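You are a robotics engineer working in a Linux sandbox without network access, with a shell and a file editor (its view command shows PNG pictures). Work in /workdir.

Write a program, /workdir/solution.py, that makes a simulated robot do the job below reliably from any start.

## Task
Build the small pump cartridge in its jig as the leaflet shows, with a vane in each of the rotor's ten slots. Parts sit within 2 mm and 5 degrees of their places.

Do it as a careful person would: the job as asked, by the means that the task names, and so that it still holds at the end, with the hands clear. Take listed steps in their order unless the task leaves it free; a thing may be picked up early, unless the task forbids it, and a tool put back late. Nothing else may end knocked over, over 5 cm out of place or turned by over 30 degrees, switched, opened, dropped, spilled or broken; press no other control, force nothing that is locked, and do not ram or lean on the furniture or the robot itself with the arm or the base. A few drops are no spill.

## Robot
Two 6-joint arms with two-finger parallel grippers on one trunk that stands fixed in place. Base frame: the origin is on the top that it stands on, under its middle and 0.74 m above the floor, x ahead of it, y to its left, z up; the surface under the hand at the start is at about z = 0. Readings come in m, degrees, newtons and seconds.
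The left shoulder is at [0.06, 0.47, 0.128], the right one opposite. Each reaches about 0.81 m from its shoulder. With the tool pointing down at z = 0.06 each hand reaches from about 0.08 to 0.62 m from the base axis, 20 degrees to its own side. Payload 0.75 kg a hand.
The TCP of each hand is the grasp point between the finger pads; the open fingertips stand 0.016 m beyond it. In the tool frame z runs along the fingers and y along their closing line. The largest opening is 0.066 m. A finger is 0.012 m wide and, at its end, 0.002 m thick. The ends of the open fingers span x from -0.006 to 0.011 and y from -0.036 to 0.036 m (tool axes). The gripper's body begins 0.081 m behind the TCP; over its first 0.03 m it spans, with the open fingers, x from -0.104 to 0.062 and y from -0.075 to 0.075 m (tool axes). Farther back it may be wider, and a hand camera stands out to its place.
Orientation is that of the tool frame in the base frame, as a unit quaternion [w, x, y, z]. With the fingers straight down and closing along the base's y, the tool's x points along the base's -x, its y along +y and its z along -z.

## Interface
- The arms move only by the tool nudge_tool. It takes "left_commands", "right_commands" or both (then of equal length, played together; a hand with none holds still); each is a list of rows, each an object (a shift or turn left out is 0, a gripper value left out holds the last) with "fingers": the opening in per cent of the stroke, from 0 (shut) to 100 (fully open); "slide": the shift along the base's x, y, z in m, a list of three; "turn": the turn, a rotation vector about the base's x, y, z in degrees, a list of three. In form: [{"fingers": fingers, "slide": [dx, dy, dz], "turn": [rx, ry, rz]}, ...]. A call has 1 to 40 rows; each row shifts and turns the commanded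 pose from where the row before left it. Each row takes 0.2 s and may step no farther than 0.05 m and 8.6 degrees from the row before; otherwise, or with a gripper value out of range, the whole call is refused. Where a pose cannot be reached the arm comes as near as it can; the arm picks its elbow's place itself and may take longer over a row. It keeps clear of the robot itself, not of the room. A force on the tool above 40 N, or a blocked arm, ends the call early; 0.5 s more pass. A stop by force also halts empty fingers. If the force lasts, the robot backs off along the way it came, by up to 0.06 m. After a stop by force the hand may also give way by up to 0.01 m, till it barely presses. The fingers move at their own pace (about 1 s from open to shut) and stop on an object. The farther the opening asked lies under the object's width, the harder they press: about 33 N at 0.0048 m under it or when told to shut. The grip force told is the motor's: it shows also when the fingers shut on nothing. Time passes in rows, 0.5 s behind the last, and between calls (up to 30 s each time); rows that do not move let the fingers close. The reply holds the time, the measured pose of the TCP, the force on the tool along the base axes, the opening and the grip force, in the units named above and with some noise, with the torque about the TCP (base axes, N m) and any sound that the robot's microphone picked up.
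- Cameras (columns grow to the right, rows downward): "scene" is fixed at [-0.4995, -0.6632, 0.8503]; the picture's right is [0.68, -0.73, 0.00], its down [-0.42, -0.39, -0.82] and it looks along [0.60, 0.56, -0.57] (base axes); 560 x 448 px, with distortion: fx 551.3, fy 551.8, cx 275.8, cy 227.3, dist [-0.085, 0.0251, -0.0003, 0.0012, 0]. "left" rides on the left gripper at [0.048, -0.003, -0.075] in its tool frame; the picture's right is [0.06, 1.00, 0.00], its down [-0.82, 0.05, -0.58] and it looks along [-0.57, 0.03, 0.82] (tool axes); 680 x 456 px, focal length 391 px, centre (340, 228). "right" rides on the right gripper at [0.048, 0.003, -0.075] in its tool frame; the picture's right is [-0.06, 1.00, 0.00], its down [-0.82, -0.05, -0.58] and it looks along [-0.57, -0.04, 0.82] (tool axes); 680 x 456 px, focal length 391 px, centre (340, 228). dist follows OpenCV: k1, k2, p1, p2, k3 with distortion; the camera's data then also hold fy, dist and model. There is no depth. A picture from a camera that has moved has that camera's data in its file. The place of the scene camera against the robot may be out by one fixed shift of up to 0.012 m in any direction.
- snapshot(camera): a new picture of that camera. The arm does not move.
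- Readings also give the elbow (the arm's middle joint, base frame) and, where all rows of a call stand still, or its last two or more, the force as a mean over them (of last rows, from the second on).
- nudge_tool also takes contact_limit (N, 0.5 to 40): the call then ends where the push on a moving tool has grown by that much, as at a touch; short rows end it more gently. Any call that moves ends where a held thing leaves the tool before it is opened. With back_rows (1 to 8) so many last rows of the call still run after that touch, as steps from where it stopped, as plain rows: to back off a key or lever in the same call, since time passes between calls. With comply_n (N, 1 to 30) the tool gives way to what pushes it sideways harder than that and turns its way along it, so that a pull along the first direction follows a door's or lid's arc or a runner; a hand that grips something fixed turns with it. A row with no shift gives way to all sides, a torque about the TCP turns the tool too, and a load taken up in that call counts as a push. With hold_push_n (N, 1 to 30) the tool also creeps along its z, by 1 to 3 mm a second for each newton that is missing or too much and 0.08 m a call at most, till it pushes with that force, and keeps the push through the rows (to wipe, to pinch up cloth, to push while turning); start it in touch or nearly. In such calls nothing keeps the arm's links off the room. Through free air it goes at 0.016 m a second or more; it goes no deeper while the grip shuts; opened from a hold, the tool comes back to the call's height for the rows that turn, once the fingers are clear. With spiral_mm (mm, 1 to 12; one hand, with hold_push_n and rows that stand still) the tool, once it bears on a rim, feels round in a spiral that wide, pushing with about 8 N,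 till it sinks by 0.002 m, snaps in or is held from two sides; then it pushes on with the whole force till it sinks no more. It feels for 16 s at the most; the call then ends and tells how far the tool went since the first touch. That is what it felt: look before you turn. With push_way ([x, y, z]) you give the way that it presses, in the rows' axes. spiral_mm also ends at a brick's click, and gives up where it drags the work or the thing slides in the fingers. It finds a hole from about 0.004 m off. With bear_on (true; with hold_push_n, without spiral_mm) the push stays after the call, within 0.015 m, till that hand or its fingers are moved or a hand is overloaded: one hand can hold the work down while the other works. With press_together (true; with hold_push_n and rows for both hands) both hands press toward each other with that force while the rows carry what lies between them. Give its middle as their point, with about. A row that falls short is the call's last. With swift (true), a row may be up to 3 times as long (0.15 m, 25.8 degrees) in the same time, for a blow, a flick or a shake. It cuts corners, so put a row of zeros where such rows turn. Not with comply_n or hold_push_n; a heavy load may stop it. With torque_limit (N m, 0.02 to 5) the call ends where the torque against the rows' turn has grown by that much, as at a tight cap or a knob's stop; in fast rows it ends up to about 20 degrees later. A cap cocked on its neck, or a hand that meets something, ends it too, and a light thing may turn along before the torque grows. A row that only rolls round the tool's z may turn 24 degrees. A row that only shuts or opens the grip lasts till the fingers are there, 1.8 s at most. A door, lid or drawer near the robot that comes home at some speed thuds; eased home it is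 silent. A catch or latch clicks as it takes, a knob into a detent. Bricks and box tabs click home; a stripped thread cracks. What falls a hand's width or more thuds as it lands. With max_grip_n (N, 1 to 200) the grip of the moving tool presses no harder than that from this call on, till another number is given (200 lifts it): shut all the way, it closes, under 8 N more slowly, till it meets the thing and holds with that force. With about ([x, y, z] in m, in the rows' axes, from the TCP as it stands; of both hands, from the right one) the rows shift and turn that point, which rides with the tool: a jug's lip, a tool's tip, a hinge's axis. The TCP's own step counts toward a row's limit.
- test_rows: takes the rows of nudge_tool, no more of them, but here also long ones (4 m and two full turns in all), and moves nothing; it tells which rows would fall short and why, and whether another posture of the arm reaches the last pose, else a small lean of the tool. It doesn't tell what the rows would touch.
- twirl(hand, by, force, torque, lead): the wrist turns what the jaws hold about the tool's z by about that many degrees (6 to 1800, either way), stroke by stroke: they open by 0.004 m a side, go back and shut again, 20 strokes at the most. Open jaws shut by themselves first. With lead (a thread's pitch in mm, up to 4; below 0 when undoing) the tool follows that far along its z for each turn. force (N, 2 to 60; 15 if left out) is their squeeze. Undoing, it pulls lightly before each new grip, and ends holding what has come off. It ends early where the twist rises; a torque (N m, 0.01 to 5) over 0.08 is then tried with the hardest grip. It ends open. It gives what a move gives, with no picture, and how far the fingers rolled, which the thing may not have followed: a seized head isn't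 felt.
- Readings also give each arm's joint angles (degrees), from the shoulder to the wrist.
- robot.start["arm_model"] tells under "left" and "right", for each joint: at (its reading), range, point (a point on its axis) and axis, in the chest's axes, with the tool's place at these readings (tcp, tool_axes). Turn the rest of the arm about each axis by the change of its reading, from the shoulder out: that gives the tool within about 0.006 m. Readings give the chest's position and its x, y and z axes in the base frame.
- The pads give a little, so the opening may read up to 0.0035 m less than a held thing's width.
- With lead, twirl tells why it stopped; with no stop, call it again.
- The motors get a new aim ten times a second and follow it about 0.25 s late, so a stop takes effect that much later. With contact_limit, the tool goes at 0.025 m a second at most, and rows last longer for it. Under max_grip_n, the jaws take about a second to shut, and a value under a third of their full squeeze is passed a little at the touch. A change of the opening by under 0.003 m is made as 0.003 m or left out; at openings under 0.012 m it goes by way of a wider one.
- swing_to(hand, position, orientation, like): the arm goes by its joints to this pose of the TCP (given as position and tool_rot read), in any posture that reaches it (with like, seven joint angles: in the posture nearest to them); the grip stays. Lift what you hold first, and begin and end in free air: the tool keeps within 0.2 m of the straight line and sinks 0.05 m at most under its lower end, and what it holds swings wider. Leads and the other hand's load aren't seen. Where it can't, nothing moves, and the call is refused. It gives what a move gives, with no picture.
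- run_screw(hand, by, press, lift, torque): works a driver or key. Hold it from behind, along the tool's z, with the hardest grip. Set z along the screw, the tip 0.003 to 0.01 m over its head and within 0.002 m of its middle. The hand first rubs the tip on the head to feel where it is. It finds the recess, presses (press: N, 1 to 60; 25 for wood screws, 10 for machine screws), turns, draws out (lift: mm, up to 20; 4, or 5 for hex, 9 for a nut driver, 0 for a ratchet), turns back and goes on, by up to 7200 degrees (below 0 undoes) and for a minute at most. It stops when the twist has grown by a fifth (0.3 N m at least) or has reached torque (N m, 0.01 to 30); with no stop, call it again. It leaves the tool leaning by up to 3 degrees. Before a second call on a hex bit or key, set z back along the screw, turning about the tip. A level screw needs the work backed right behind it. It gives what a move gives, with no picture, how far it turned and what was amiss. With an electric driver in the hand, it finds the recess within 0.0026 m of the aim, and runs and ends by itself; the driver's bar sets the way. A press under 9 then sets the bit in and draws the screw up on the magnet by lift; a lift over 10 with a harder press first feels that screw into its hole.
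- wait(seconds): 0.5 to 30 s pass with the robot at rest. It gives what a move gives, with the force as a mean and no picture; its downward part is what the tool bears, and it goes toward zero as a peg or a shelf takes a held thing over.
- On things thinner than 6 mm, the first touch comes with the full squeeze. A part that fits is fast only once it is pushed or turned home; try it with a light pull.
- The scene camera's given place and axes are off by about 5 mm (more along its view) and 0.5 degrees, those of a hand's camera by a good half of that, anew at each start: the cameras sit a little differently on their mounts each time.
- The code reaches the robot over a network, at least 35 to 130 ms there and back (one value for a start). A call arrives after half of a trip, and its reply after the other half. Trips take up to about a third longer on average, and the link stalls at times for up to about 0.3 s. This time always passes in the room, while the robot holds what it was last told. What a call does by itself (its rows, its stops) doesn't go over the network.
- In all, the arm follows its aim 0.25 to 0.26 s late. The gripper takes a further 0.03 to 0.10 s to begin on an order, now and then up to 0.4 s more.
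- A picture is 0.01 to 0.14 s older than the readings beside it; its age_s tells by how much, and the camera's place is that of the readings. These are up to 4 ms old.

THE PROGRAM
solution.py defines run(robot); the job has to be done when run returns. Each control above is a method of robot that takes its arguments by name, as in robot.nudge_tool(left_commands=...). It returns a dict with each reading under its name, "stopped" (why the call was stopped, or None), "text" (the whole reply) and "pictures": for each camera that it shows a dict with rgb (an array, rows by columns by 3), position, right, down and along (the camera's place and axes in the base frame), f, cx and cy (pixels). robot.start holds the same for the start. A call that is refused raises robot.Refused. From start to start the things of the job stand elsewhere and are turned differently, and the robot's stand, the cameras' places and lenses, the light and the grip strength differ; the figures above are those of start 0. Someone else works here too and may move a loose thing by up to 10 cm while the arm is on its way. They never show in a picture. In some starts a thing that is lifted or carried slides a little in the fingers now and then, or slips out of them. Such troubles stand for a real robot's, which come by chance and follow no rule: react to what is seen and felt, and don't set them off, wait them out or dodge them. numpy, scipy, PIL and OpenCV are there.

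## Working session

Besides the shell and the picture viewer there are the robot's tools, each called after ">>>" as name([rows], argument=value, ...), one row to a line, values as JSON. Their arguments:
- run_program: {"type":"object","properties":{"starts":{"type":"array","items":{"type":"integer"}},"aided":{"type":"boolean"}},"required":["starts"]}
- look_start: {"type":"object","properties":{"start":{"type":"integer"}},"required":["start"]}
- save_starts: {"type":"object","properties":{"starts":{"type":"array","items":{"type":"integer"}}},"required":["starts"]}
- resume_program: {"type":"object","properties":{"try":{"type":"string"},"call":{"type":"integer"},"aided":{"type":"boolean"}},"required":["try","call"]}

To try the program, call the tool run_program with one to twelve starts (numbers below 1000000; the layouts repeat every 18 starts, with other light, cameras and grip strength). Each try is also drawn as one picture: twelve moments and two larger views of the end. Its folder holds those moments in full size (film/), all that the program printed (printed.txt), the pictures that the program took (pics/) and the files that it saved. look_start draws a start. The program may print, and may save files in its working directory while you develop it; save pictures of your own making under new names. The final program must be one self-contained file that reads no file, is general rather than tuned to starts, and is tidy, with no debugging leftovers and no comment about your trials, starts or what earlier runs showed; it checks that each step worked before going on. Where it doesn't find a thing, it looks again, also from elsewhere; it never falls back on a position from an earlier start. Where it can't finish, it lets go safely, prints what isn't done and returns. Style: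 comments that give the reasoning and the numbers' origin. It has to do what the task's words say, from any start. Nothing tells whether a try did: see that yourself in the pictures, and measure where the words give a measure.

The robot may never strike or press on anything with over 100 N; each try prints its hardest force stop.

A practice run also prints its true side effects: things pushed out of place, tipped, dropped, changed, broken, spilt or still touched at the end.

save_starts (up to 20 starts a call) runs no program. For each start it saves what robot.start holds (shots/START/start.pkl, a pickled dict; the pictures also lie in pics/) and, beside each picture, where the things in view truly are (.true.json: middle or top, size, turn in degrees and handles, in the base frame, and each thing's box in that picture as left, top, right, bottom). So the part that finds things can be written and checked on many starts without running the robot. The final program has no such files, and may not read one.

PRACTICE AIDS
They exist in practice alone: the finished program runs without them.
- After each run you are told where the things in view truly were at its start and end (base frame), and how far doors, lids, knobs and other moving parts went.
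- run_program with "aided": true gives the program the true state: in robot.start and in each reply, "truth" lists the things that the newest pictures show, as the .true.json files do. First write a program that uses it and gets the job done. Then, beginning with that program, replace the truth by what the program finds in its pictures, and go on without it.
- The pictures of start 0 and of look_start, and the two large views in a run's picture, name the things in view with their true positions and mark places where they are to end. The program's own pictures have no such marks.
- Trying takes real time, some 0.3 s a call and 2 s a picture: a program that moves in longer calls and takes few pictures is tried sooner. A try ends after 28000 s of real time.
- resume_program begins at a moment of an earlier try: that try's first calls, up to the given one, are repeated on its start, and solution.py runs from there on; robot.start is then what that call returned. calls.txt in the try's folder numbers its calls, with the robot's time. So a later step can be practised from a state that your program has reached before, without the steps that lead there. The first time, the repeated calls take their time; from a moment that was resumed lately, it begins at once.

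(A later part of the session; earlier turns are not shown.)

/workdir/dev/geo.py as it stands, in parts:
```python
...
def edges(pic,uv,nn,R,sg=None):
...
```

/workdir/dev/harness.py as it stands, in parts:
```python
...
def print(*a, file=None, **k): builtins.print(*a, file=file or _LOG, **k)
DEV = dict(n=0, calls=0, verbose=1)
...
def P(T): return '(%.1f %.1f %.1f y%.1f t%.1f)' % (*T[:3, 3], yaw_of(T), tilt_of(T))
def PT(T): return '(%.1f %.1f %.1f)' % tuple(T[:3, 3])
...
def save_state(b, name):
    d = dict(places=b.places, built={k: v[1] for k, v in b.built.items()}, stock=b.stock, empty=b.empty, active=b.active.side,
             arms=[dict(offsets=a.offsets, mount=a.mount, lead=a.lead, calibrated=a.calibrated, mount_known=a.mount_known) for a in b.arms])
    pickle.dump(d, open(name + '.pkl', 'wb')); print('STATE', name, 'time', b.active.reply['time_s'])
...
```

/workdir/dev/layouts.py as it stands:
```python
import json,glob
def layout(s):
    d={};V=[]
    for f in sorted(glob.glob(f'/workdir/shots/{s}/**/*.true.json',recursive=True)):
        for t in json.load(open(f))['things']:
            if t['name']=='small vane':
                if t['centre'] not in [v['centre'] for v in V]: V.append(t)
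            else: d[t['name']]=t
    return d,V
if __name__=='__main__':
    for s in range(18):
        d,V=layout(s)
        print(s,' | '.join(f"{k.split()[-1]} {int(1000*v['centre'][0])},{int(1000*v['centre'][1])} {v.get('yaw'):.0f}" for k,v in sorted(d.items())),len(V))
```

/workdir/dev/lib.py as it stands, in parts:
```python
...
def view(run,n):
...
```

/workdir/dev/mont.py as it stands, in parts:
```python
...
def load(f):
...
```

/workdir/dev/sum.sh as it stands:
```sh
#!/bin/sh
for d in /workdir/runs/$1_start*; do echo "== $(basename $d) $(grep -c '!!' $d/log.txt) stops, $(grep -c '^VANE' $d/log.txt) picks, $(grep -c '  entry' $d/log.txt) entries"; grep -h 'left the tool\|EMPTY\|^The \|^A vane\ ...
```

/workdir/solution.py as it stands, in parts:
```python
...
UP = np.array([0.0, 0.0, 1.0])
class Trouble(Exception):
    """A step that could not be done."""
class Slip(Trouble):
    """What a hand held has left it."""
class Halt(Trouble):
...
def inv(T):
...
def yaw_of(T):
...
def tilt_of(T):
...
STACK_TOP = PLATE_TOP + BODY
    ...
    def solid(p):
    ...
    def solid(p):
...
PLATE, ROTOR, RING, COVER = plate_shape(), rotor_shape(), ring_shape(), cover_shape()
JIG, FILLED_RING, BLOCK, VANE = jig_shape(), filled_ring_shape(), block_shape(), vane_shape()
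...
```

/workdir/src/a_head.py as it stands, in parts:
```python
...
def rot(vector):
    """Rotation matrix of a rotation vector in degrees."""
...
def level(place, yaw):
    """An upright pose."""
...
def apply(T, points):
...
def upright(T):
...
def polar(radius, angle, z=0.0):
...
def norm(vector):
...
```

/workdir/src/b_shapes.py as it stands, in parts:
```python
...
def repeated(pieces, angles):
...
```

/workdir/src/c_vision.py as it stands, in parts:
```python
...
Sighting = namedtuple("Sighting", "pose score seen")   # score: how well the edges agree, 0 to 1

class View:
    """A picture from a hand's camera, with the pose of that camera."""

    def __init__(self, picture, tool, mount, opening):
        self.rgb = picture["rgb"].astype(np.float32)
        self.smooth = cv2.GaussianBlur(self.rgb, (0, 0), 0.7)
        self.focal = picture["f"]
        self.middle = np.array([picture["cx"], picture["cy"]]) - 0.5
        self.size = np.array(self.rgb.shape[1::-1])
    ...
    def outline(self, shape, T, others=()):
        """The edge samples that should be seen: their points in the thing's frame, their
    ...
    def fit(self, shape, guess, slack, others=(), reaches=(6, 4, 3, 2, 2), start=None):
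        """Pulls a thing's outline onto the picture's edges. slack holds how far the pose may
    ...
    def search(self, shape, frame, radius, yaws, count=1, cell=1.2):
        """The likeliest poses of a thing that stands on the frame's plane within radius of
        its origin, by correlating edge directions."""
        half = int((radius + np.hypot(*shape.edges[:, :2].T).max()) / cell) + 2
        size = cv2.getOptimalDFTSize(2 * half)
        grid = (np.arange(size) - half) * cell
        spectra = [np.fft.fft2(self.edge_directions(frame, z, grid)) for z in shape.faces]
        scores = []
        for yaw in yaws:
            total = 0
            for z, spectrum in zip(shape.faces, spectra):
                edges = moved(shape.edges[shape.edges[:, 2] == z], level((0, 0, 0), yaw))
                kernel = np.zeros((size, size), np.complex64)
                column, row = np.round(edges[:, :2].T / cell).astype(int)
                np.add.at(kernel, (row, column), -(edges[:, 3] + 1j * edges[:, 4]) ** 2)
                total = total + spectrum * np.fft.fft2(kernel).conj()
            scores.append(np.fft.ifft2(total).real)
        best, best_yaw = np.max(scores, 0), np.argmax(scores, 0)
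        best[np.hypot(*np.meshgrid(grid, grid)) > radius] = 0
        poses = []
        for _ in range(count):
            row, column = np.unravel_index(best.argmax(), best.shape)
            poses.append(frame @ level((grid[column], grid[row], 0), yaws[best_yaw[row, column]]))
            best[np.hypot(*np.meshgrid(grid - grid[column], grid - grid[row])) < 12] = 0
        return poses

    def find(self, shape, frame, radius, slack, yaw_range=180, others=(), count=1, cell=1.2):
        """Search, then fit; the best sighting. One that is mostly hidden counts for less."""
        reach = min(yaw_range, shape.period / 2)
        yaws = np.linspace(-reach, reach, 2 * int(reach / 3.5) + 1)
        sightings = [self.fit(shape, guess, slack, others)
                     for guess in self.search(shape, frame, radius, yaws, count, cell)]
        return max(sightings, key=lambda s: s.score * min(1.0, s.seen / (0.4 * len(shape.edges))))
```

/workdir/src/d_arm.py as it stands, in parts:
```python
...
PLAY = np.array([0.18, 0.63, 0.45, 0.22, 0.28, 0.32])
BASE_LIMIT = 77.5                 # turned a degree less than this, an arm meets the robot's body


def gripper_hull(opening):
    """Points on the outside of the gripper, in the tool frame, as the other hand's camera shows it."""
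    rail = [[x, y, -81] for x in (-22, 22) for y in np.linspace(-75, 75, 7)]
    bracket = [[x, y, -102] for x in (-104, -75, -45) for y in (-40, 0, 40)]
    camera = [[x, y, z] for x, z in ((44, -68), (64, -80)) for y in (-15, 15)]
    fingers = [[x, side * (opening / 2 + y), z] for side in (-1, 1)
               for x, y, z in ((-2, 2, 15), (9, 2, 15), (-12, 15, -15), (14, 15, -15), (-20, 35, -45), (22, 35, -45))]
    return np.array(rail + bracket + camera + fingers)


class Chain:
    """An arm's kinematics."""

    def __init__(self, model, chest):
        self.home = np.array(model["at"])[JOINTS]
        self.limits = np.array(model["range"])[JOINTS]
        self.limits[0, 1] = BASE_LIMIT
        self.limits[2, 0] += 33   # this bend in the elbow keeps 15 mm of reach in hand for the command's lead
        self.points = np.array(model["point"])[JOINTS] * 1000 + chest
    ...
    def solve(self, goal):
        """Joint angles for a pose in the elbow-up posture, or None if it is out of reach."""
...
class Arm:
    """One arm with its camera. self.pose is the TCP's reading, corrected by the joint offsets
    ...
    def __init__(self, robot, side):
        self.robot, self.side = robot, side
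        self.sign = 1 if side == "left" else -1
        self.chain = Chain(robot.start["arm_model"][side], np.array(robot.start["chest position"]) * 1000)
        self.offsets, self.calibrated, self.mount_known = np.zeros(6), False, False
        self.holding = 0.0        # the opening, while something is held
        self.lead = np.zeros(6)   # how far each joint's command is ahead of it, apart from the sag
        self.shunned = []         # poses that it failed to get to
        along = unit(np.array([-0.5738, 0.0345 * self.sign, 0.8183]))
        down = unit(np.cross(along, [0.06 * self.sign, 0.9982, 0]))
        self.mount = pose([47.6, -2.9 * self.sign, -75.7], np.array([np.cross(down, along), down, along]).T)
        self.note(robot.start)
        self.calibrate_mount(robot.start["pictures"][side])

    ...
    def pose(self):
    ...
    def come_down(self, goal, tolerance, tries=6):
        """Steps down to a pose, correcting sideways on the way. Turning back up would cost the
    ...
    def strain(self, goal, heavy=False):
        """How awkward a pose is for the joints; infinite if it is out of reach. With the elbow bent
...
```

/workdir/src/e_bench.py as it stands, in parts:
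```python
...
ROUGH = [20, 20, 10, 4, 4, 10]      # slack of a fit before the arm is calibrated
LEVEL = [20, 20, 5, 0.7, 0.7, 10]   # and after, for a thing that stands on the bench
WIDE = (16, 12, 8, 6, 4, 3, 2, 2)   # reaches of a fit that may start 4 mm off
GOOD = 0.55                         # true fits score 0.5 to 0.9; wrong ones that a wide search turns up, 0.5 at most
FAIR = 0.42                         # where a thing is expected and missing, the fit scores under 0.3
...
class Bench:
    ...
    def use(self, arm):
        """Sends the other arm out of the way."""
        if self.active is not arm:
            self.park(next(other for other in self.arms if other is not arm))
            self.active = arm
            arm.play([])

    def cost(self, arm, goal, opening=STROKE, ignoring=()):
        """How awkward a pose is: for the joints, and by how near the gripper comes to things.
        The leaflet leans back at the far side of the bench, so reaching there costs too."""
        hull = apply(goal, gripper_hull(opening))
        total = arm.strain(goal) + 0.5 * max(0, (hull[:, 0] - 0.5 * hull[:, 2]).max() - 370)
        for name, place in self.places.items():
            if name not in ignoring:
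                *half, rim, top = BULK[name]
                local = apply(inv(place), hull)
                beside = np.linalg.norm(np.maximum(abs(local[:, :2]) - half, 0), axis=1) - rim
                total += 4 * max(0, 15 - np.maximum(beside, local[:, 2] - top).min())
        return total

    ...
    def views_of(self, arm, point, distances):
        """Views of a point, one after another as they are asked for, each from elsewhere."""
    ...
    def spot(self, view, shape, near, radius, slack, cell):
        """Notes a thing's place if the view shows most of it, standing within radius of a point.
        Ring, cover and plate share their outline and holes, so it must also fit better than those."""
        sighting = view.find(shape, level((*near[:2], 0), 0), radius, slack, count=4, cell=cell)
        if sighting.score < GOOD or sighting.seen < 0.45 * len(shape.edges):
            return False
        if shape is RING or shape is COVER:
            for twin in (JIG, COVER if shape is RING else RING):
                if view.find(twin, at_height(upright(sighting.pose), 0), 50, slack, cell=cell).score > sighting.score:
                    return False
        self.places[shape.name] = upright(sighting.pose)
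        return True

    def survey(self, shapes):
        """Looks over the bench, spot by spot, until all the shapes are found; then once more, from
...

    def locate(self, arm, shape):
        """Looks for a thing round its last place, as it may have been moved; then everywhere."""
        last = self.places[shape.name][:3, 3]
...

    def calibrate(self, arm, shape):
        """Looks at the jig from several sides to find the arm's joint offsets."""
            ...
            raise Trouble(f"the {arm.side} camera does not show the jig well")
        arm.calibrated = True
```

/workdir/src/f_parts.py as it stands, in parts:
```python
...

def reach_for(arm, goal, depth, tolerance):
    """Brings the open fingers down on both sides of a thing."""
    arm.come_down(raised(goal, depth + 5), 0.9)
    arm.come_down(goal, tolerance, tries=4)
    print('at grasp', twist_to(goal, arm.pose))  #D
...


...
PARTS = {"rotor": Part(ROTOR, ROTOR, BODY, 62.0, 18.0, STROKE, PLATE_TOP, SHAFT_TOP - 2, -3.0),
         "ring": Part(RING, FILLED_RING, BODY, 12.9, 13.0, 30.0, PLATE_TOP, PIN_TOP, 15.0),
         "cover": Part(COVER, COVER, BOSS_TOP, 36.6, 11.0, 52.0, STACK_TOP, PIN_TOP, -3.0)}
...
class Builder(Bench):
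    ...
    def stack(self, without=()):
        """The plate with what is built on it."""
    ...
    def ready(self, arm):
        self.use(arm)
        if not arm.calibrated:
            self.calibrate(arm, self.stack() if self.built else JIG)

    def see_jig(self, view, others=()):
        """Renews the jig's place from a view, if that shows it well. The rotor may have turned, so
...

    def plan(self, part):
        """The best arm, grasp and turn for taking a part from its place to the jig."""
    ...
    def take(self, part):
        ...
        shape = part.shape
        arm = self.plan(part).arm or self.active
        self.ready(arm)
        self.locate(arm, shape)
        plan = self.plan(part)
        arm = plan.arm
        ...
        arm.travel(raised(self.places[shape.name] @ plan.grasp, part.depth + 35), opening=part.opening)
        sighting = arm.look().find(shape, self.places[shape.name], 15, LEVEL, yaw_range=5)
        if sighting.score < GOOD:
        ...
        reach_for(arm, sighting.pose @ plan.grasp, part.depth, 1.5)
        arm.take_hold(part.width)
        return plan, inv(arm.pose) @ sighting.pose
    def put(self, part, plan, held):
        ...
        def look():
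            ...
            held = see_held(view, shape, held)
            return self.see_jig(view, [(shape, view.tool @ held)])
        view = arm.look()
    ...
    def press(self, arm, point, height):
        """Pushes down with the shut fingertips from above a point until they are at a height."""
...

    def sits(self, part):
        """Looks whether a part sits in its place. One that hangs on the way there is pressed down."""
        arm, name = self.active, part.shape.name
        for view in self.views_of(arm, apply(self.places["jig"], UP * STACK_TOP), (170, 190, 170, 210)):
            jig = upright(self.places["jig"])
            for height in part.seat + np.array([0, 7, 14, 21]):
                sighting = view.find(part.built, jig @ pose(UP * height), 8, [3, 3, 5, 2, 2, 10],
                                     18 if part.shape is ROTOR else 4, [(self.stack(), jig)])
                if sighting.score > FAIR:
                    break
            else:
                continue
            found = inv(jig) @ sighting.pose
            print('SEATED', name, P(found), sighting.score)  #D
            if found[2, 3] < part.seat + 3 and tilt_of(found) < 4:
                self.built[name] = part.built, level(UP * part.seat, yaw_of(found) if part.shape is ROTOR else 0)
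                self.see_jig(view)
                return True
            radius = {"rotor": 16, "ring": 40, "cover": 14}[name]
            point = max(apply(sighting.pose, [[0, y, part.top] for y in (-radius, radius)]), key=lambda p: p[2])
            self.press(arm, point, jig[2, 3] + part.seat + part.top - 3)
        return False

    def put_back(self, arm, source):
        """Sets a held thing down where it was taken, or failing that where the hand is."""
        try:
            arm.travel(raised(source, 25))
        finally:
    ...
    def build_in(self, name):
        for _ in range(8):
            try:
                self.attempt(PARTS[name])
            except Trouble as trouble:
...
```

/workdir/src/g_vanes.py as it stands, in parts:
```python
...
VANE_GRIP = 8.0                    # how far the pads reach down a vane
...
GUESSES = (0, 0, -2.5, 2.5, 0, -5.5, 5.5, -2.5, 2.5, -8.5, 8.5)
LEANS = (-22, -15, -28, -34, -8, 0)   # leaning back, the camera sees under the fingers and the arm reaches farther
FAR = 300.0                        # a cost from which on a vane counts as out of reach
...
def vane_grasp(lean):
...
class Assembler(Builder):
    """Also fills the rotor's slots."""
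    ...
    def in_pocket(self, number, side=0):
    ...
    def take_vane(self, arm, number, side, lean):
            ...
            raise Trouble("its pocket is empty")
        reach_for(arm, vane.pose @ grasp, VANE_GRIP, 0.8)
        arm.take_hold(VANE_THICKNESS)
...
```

```bash
cd /workdir && grep '^VANE' runs/024_start16/log.txt | tr '\n' ';'; grep 'find block' runs/024_start16/log.txt | tail -1; cd dev; cat > t7.py <<'E'
from t3 import *
b=Assembler(R);d=pickle.load(open('/workdir/runs/024_start16/vaned.pkl','rb'));b.places=d['places'];a=b.arms[1];a.offsets=d['arms'][1]['offsets'];print(d['stock'],a.offsets,P(b.places['block']))
n=d['stock'][0]
for side in(0,90,180,270):
  for lean in (-50,-42,-34,-22,-8,0,10,20,30,38):
    G=b.in_pocket(n,side)@vane_grasp(lean);q=a.chain.solve(G)
    hull=apply(G,gripper_hull(16))
    print(side,lean,'cost %.0f'%b.cost(a,G,16,['block']),None if q is None else q.round(0),'mast %.0f'%np.hypot(*hull[:,:2].T).min(),'low %.0f'%hull[:29,2].min())
E
python3 t7.py
```

```text
VANE 5 side 180 lean -22;VANE 8 side 180 lean -34;VANE 6 side 180 lean -28;VANE 7 side 180 lean -28;VANE 0 side 180 lean -34;VANE 1 side 180 lean -34;VANE 2 side 180 lean -34;VANE 3 side 180 lean -34;VANE 9 side 180 lean -28; v186 find block (68.3 -151.4 0.1 y7.1 t0.7) sc 0.73 n281
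[4] [ 0.05  0.76 -0.64  0.64  3.39 -6.05] (68.3 -151.4 0.1 y7.1 t0.0)
0 -50 cost inf [116.  24. 109. -48.  75. 134.] mast 34 low 27
0 -42 cost inf [113.  21. 109. -43.  70. 129.] mast 27 low 28
0 -34 cost inf [110.  18. 110. -37.  66. 122.] mast 24 low 28
0 -22 cost inf [104.  14. 111. -25.  60. 111.] mast 30 low 29
0 -8 cost inf [ 97.  13. 110.  -9.  57.  95.] mast 24 low 30
0 0 cost inf [ 92.  13. 110.   0.  57.  85.] mast 26 low 30
0 10 cost inf [ 87.  14. 109.  12.  59.  73.] mast 37 low 29
0 20 cost inf [ 82.  16. 108.  22.  63.  63.] mast 50 low 29
0 30 cost inf [ 77.  20. 106.  30.  68.  55.] mast 65 low 28
0 38 cost 72 [ 74.  23. 105.  36.  73.  49.] mast 75 low 28
90 -50 cost inf [ 90.   0. 148. -18. -19.  12.] mast 94 low 27
90 -42 cost inf None mast 94 low 28
90 -34 cost inf [ 91.  -1. 137.  20.  10. -25.] mast 74 low 28
90 -22 cost inf [ 92.   2. 128.   4.  28.  -9.] mast 43 low 29
90 -8 cost inf [ 92.   9. 116.   1.  47.  -5.] mast 13 low 30
90 0 cost inf [ 93.  13. 109.  -0.  58.  -4.] mast 13 low 30
90 10 cost inf [ 93.  19. 100.  -1.  70.  -4.] mast 10 low 29
90 20 cost inf [93. 26. 92. -1. 82. -3.] mast 17 low 29
90 30 cost inf [94. 33. 83. -2. 94. -3.] mast 10 low 28
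90 38 cost inf [ 94.  39.  75.  -2. 103.  -3.] mast 14 low 28
180 -50 cost 55 [  70.   27.  103.   44.   81. -136.] mast 76 low 27
180 -42 cost 16 [  73.   24.  105.   39.   76. -132.] mast 64 low 28
180 -34 cost inf [  76.   20.  106.   34.   71. -127.] mast 59 low 28
180 -22 cost inf [  82.   16.  108.   24.   64. -118.] mast 47 low 29
180 -8 cost inf [  89.   13.  110.    9.   59. -103.] mast 30 low 30
180 0 cost inf [ 93.  13. 110.  -0.  57. -94.] mast 24 low 30
180 10 cost inf [ 99.  13. 111. -12.  57. -82.] mast 26 low 29
180 20 cost inf [104.  14. 111. -23.  60. -70.] mast 29 low 29
180 30 cost inf [109.  17. 110. -33.  64. -60.] mast 24 low 28
180 38 cost inf [113.  20. 110. -40.  68. -53.] mast 27 low 28
270 -50 cost inf [ 94.  47.  66.  -3. 117. 177.] mast 17 low 27
270 -42 cost inf [ 94.  41.  73.  -2. 108. 177.] mast 17 low 28
270 -34 cost inf [ 94.  35.  81.  -2.  98. 177.] mast 15 low 28
270 -22 cost inf [ 93.  26.  91.  -1.  84. 177.] mast 17 low 29
270 -8 cost inf [ 93.  17. 104.  -1.  67. 176.] mast 30 low 30
270 0 cost inf [ 93.  12. 111.   0.  57. 176.] mast 41 low 30
270 10 cost inf [ 92.   7. 120.   1.  44. 174.] mast 57 low 29
270 20 cost inf [ 92.   2. 128.   4.  30. 172.] mast 75 low 29
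270 30 cost inf [ 91.  -0. 136.  12.  15. 163.] mast 93 low 28
270 38 cost inf [ 90.  -1. 142.  67.   5. 108.] mast 94 low 28
```

```bash
cd /workdir && cat > dev/ed.py <<'E'
def sub(f,a,b,cnt=1):
    f='/workdir/src/'+f;s=open(f).read(); assert s.count(a)>=1,(f,a); open(f,'w').write(s.replace(a,b,cnt))
def between(f,a,b,new):
    f='/workdir/src/'+f;s=open(f).read(); i=s.index(a); j=s.index(b,i) if b else len(s); open(f,'w').write(s[:i]+new+s[j:])
E
cd dev && python3 - <<'E'
from ed import *
f='c_vision.py'
sub(f,'''        """The likeliest poses of a thing that stands on the frame's plane within radius of
        its origin, by correlating edge directions."""''','''        """The likeliest poses, each with its merit, of a thing that stands on the frame's plane
        within radius of its origin, by correlating edge directions."""''')
sub(f,'''            poses.append(frame @ level((grid[column], grid[row], 0), yaws[best_yaw[row, column]]))''',
'''            poses.append((best[row, column], frame @ level((grid[column], grid[row], 0), yaws[best_yaw[row, column]])))''')
between(f,'        sightings = [self.fit(shape, guess, slack, others)',None,'''        return best_of(shape, [self.fit(shape, guess, slack, others)
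                               for _, guess in self.search(shape, frame, radius, yaws, count, cell)])

    def find_askew(self, shape, centre, radius, heights, others):
        """Finds a round part that may lie on something or lean on it. Its circles alone
        pick the likely heights and tilts; only for those is its turn searched."""
        circles = shape._replace(edges=repeated([shape.edges], np.arange(12) * shape.period / 12))
        tilts = [polar(tilt, 360 * i / count) for tilt, count in ((0, 1), (9, 6), (18, 10), (28, 14), (40, 16))
                 for i in range(count)]
        guesses = [guess for height in heights for tilt in tilts
                   for guess in self.search(circles, pose((*centre[:2], height), rot(tilt)), radius, [0], 2, 2.0)]
        picked = []
        for _, guess in sorted(guesses, key=lambda pair: -pair[0]):
            if sum(norm((guess - T)[:3, 3]) < 20 for T in picked) < 4 and len(picked) < 16:
                picked.append(guess)
        return best_of(shape, [self.find(shape, T, 4, [10, 10, 15, 10, 10, 10], others=others) for T in picked])
''')
sub(f,'''class View:''','''def best_of(shape, sightings):
    """One that is mostly hidden counts for less."""
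    return max(sightings, key=lambda s: s.score * min(1.0, s.seen / (0.4 * len(shape.edges))))


class View:''')
sub(f,'"""Search, then fit; the best sighting. One that is mostly hidden counts for less."""','"""Search, then fit; the best sighting."""')
f='d_arm.py'
sub(f,'''        self.offsets, self.calibrated, self.mount_known = np.zeros(6), False, False
''','''        self.offsets, self.mount_known = np.zeros(6), False
        self.jig = None           # where this arm, once calibrated, sees the jig; the two differ by up to 25 mm
''')
f='e_bench.py'
sub(f,'''            self.active = arm
''','''            self.active = arm
            if arm.jig is not None:
                self.places["jig"] = arm.jig
''')
sub(f,'''        arm.calibrated = True''','''        arm.jig = self.places["jig"]''')
f='f_parts.py'
sub(f,'if not arm.calibrated:','if arm.jig is None:')
between(f,'    def see_jig(','    def plan(','''    def see_jig(self, view, others=(), loaded=False):
        """Renews the jig's place from a view, if that shows it well. The rotor may have turned, so
        it is left out as soon as the ring gives enough edges. Past a large part too little of the
        jig shows to tell its distance, so its height and tilt are then taken as known."""
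        shape, jig = self.stack(["rotor"] if "ring" in self.built else []), upright(self.active.jig)
        slack = [3, 3, 0.15, 0.15, 0.15, 0.7] if loaded else [5, 5, 4, 0.7, 0.7, 1.5]
        if len(view.outline(shape, jig, others)[0]) < 60:
            return False
        sighting = view.fit(shape, jig, slack, others, WIDE)
        if sighting.score < GOOD:
            sighting = max(sighting, view.find(shape, jig, 20, slack, 7, others, count=3), key=lambda s: s.score)
        if sighting.score < FAIR or sighting.seen < 50:
            return False
        self.places["jig"] = sighting.pose
        if not loaded:
            self.active.jig = sighting.pose
        return True

''')
sub(f,'return self.see_jig(view, [(shape, view.tool @ held)])','return self.see_jig(view, [(shape, view.tool @ held)], loaded=True)')
sub('g_vanes.py','LEANS = (-22, -15, -28, -34, -8, 0) ','LEANS = (-22, -15, -28, -34, -41, -47, -8, 0) ')
E
sed -i 's/calibrated=a.calibrated/jig=a.jig/' /workdir/dev/harness.py; cd /workdir; python3 - <<'E'
import pickle
s=pickle.load(open('/workdir/shots/0/start.pkl','rb'))
import json,glob
print(open(glob.glob('/workdir/shots/0/pics/*left*.true.json')[0]).read()[:600])
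E
```

```text
{"time_s": 0.0, "things": [{"name": "slotted rotor", "centre": [0.333, 0.179, 0.017], "size": [0.062, 0.062, 0.034], "yaw": 109.0, "tilt": 0, "foot_top_z": [0.0, 0.034], "box": [400, 0, 507, 91]}, {"name": "small cam ring", "centre": [0.122, 0.123, 0.017], "size": [0.092, 0.092, 0.034], "yaw": 135.0, "tilt": 0, "foot_top_z": [0.0, 0.034]}, {"name": "inlet cover", "centre": [0.39, 0.047, 0.014], "size": [0.088, 0.092, 0.028], "yaw": 22.0, "tilt": 0, "foot_top_z": [0.0, 0.028], "box": [197, 39, 321, 163]}, {"name": "small vane", "centre": [0.156, -0.067, 0.021], "size": [0.01, 0.003, 0.034], "ya
```

```bash
cd /workdir/dev && python3 - <<'E'
from ed import *
f='c_vision.py'
sub(f,'''        picked = []
        for _, guess in sorted(guesses, key=lambda pair: -pair[0]):
            if sum(norm((guess - T)[:3, 3]) < 20 for T in picked) < 4 and len(picked) < 16:
                picked.append(guess)
        return best_of(shape, [self.find(shape, T, 4, [10, 10, 15, 10, 10, 10], others=others) for T in picked])
''','''        picked = []
        for _, guess in sorted(guesses, key=lambda pair: -pair[0]):
            if len(picked) < 20 and has_room(shape, guess, others):
                picked += [guess] * (sum(norm((guess - T)[:3, 3]) < 20 for T in picked) < 5)
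        sightings = [self.find(shape, T, 4, [10, 10, 15, 10, 10, 10], others=others) for T in picked]
        return best_of(shape, [s for s in sightings if has_room(shape, s.pose, others)])
''')
sub(f,'''    return max(sightings, key=lambda s: s.score * min(1.0, s.seen / (0.4 * len(shape.edges))))
''','''    return max(sightings, key=lambda s: s.score * min(1.0, s.seen / (0.4 * len(shape.edges))),
               default=Sighting(None, 0.0, 0))


def has_room(shape, T, others):
    """Whether a thing could lie so, rather than in the bench or in other bodies."""
    core = apply(T, shape.edges[:, :3] * [0.97, 0.97, 0.6] + UP * 0.2 * shape.faces[-1])
    return core[:, 2].min() > -5 and all(other.solid(apply(inv(place), core)).mean() < 0.2 for other, place in others)
''')
f='e_bench.py'
sub(f,'''        total = arm.strain(goal) + 0.5 * max(0, (hull[:, 0] - 0.5 * hull[:, 2]).max() - 370)
''','''        total = arm.strain(goal) + 0.5 * max(0, (hull[:, 0] - 0.5 * hull[:, 2]).max() - 370)
        total += 4 * max(0, 15 - apply(goal, GRIPPER_BODY)[:, 2].min())
''')
sub(f,'''        self.places[shape.name] = upright(sighting.pose)
        return True''','''        self.places[shape.name] = sighting.pose if slack is LEVEL else upright(sighting.pose)
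        return True''')
between(f,'    def locate(','    def calibrate(','''    def locate(self, arm, shape, others=()):
        """Looks for a thing round its last place, as it may have been moved, or have fallen onto
        the others; then everywhere."""
        last = self.places[shape.name][:3, 3] * [1, 1, 0]
        for view in self.views_of(arm, last + UP * shape.faces[-1], (220, 300, 260)):
            if self.spot(view, shape, last, 130, LEVEL, 1.5):
                return
            if others:
                sighting = view.find_askew(shape, last, 110, range(0, 85, 14), others)
                print('askew', None if sighting.pose is None else P(sighting.pose), sighting.score, sighting.seen)  #D
                if sighting.score > GOOD:
                    self.places[shape.name] = sighting.pose
                    return
        self.survey([shape])

''')
f='d_arm.py'
between(f,'def gripper_hull','class Chain','''def gripper_hull(opening):
    """Points on the outside of the gripper and its fingers, in the tool frame."""
    fingers = [[x, side * (opening / 2 + y), z] for side in (-1, 1)
               for x, y, z in ((-2, 2, 15), (9, 2, 15), (-12, 15, -15), (14, 15, -15), (-20, 35, -45), (22, 35, -45))]
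    return np.vstack([GRIPPER_BODY, fingers])


''')
sub(f,'''meets the robot's body

''','''meets the robot's body
# The gripper's rail, bracket and camera in the tool frame, as the other hand's camera shows them.
GRIPPER_BODY = np.array([[x, y, -81] for x in (-22, 22) for y in range(-75, 76, 25)]
                        + [[x, y, -102] for x in (-104, -75, -45) for y in (-40, 0, 40)]
                        + [[x, y, z] for x, z in ((44, -68), (64, -80)) for y in (-15, 15)])

''')
f='f_parts.py'
between(f,'def reach_for','    arm.come_down(goal, tolerance','''def reach_for(arm, goal, back, tolerance):
    """Brings the open fingers down on both sides of a thing, from the shift back."""
    arm.come_down(pose(back) @ goal, 0.9)
''')
between(f,'        arm = self.plan(part).arm or self.active','        plan = self.plan(part)','''        arm = self.plan(part).arm or self.active
        self.ready(arm)
        self.locate(arm, shape, [(self.stack(), self.places["jig"])])
''')
between(f,'        sighting = arm.look().find(shape, self.places','        arm.take_hold','''        sighting = arm.look().find(shape, self.places[shape.name], 15, ROUGH, 5, [(self.stack(), self.places["jig"])])
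        if sighting.score < GOOD:
            raise Trouble("it is no longer where it was")
        reach_for(arm, sighting.pose @ plan.grasp, sighting.pose[:3, 2] * (part.depth + 5), 1.5)
''')
between(f,'    def sits(','    def put_back','''    def sits(self, part):
        """Looks whether a part sits in its place. One that hangs on the way there is pressed down."""
        arm, name, presses = self.active, part.shape.name, 0
        self.ready(arm)
        for view in self.views_of(arm, apply(arm.jig, UP * STACK_TOP), (170, 190, 170, 210)):
            jig = upright(arm.jig)
            sighting = best_of(part.built, [
                view.find(part.built, jig @ pose(UP * height), 8, [3, 3, 5, 2, 2, 10],
                          18 if part.shape is ROTOR else 7, [(self.stack(), jig)])
                for height in np.arange(part.seat, part.entry + 1, 7)])
            if sighting.score < FAIR:
                continue
            found = inv(jig) @ sighting.pose
            print('SEATED', name, P(found), sighting.score)  #D
            if found[2, 3] < part.seat + 3 and tilt_of(found) < 4:
                self.built[name] = part.built, level(UP * part.seat, yaw_of(found) if part.shape is ROTOR else 0)
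                self.see_jig(view)
                return True
            if presses == 2 or found[2, 3] > part.entry - 4:
                break
            radius = {"rotor": 16, "ring": 40, "cover": 14}[name]
            point = max(apply(sighting.pose, [[0, y, part.top] for y in (-radius, radius)]), key=lambda p: p[2])
            self.press(arm, point, jig[2, 3] + part.seat + part.top - 3)
            presses += 1
        return False

''')
sub('g_vanes.py','reach_for(arm, vane.pose @ grasp, VANE_GRIP, 0.8)','reach_for(arm, vane.pose @ grasp, UP * (VANE_GRIP + 5), 0.8)')
E
cat >> harness.py <<'E'
# ---- injected drops
import random
DROP = dict(rate=None, left=0, rng=random.Random(), tag='')
_play2 = Arm.play
def truth(robot, word):
    for cam in ('scene',):
        for t in robot.snapshot(camera=cam).get('truth', []):
            if word in t['name'] and (word != 'vane' or t['name'] == 'small vane' and (t['tilt'] > 8 or not 0.019 < t['centre'][2] < 0.023 and abs(t['centre'][2] - .049) > .002)):
                print('TRUTH', t['name'], np.array(t['centre']) * 1000, 'yaw', t['yaw'], 'tilt', t['tilt'])
def _drop_play(self, twists, opening=None, rest=1):
    if self.holding and opening is None and DROP['left'] > 0 and len(twists):
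        t = DROP['rng'].expovariate(DROP['rate']) / 0.2
        if t < len(twists) + 5:
            n = min(int(t), len(twists)); DROP['left'] -= 1; w = self.opening
            _play2(self, list(twists[:n]), None, 0) if n else None
            print('DROP', DROP['tag'], PT(self.pose), 'jig', PT(self.jig))
            _play2(self, [], max(w + 4, 12.5), 3); p = self.reading
            if w > 11: _play2(self, [np.r_[0, 0, 6, 0, 0, 0]] * 3, None, 1)
            truth(self.robot, DROP['tag'])
            raise Slip('it slipped out of the fingers')
    return _play2(self, twists, opening, rest)
Arm.play = _drop_play
E
cat > x9.py <<'E'

def run(robot):
    b=Assembler(robot)
    try:
        DEV['verbose']=0
        b.survey([JIG,ROTOR,RING,COVER,BLOCK]);print({k:P(v) for k,v in b.places.items()})
        DEV['verbose']=1
        for name in PARTS:
            DROP.update(rate=1/12,left=1,tag=name)
            try: b.build_in(name)
            except Trouble as e: print('The end:',e);break
        print('DONE time',b.active.reply['time_s'],time.process_time())
    except Exception:
        print(traceback.format_exc())
E
sed -i 's/range(8):\n            try:\n                self.attempt/X/' ../src/f_parts.py; sed -i "s/left the tool/left the tool\\\\|^DROP\\\\|^TRUTH/" sum.sh; cd ..; dev/build.sh dev dev/x9.py; python3 - <<'E'
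s=open('/workdir/solution.py').read()
s=s.replace('''        for _ in range(8):
            try:
                self.attempt''','''        for _ in range(3):
            try:
                self.attempt''')
open('/workdir/solution.py','w').write(s)
E
```

```text
(no output)
```

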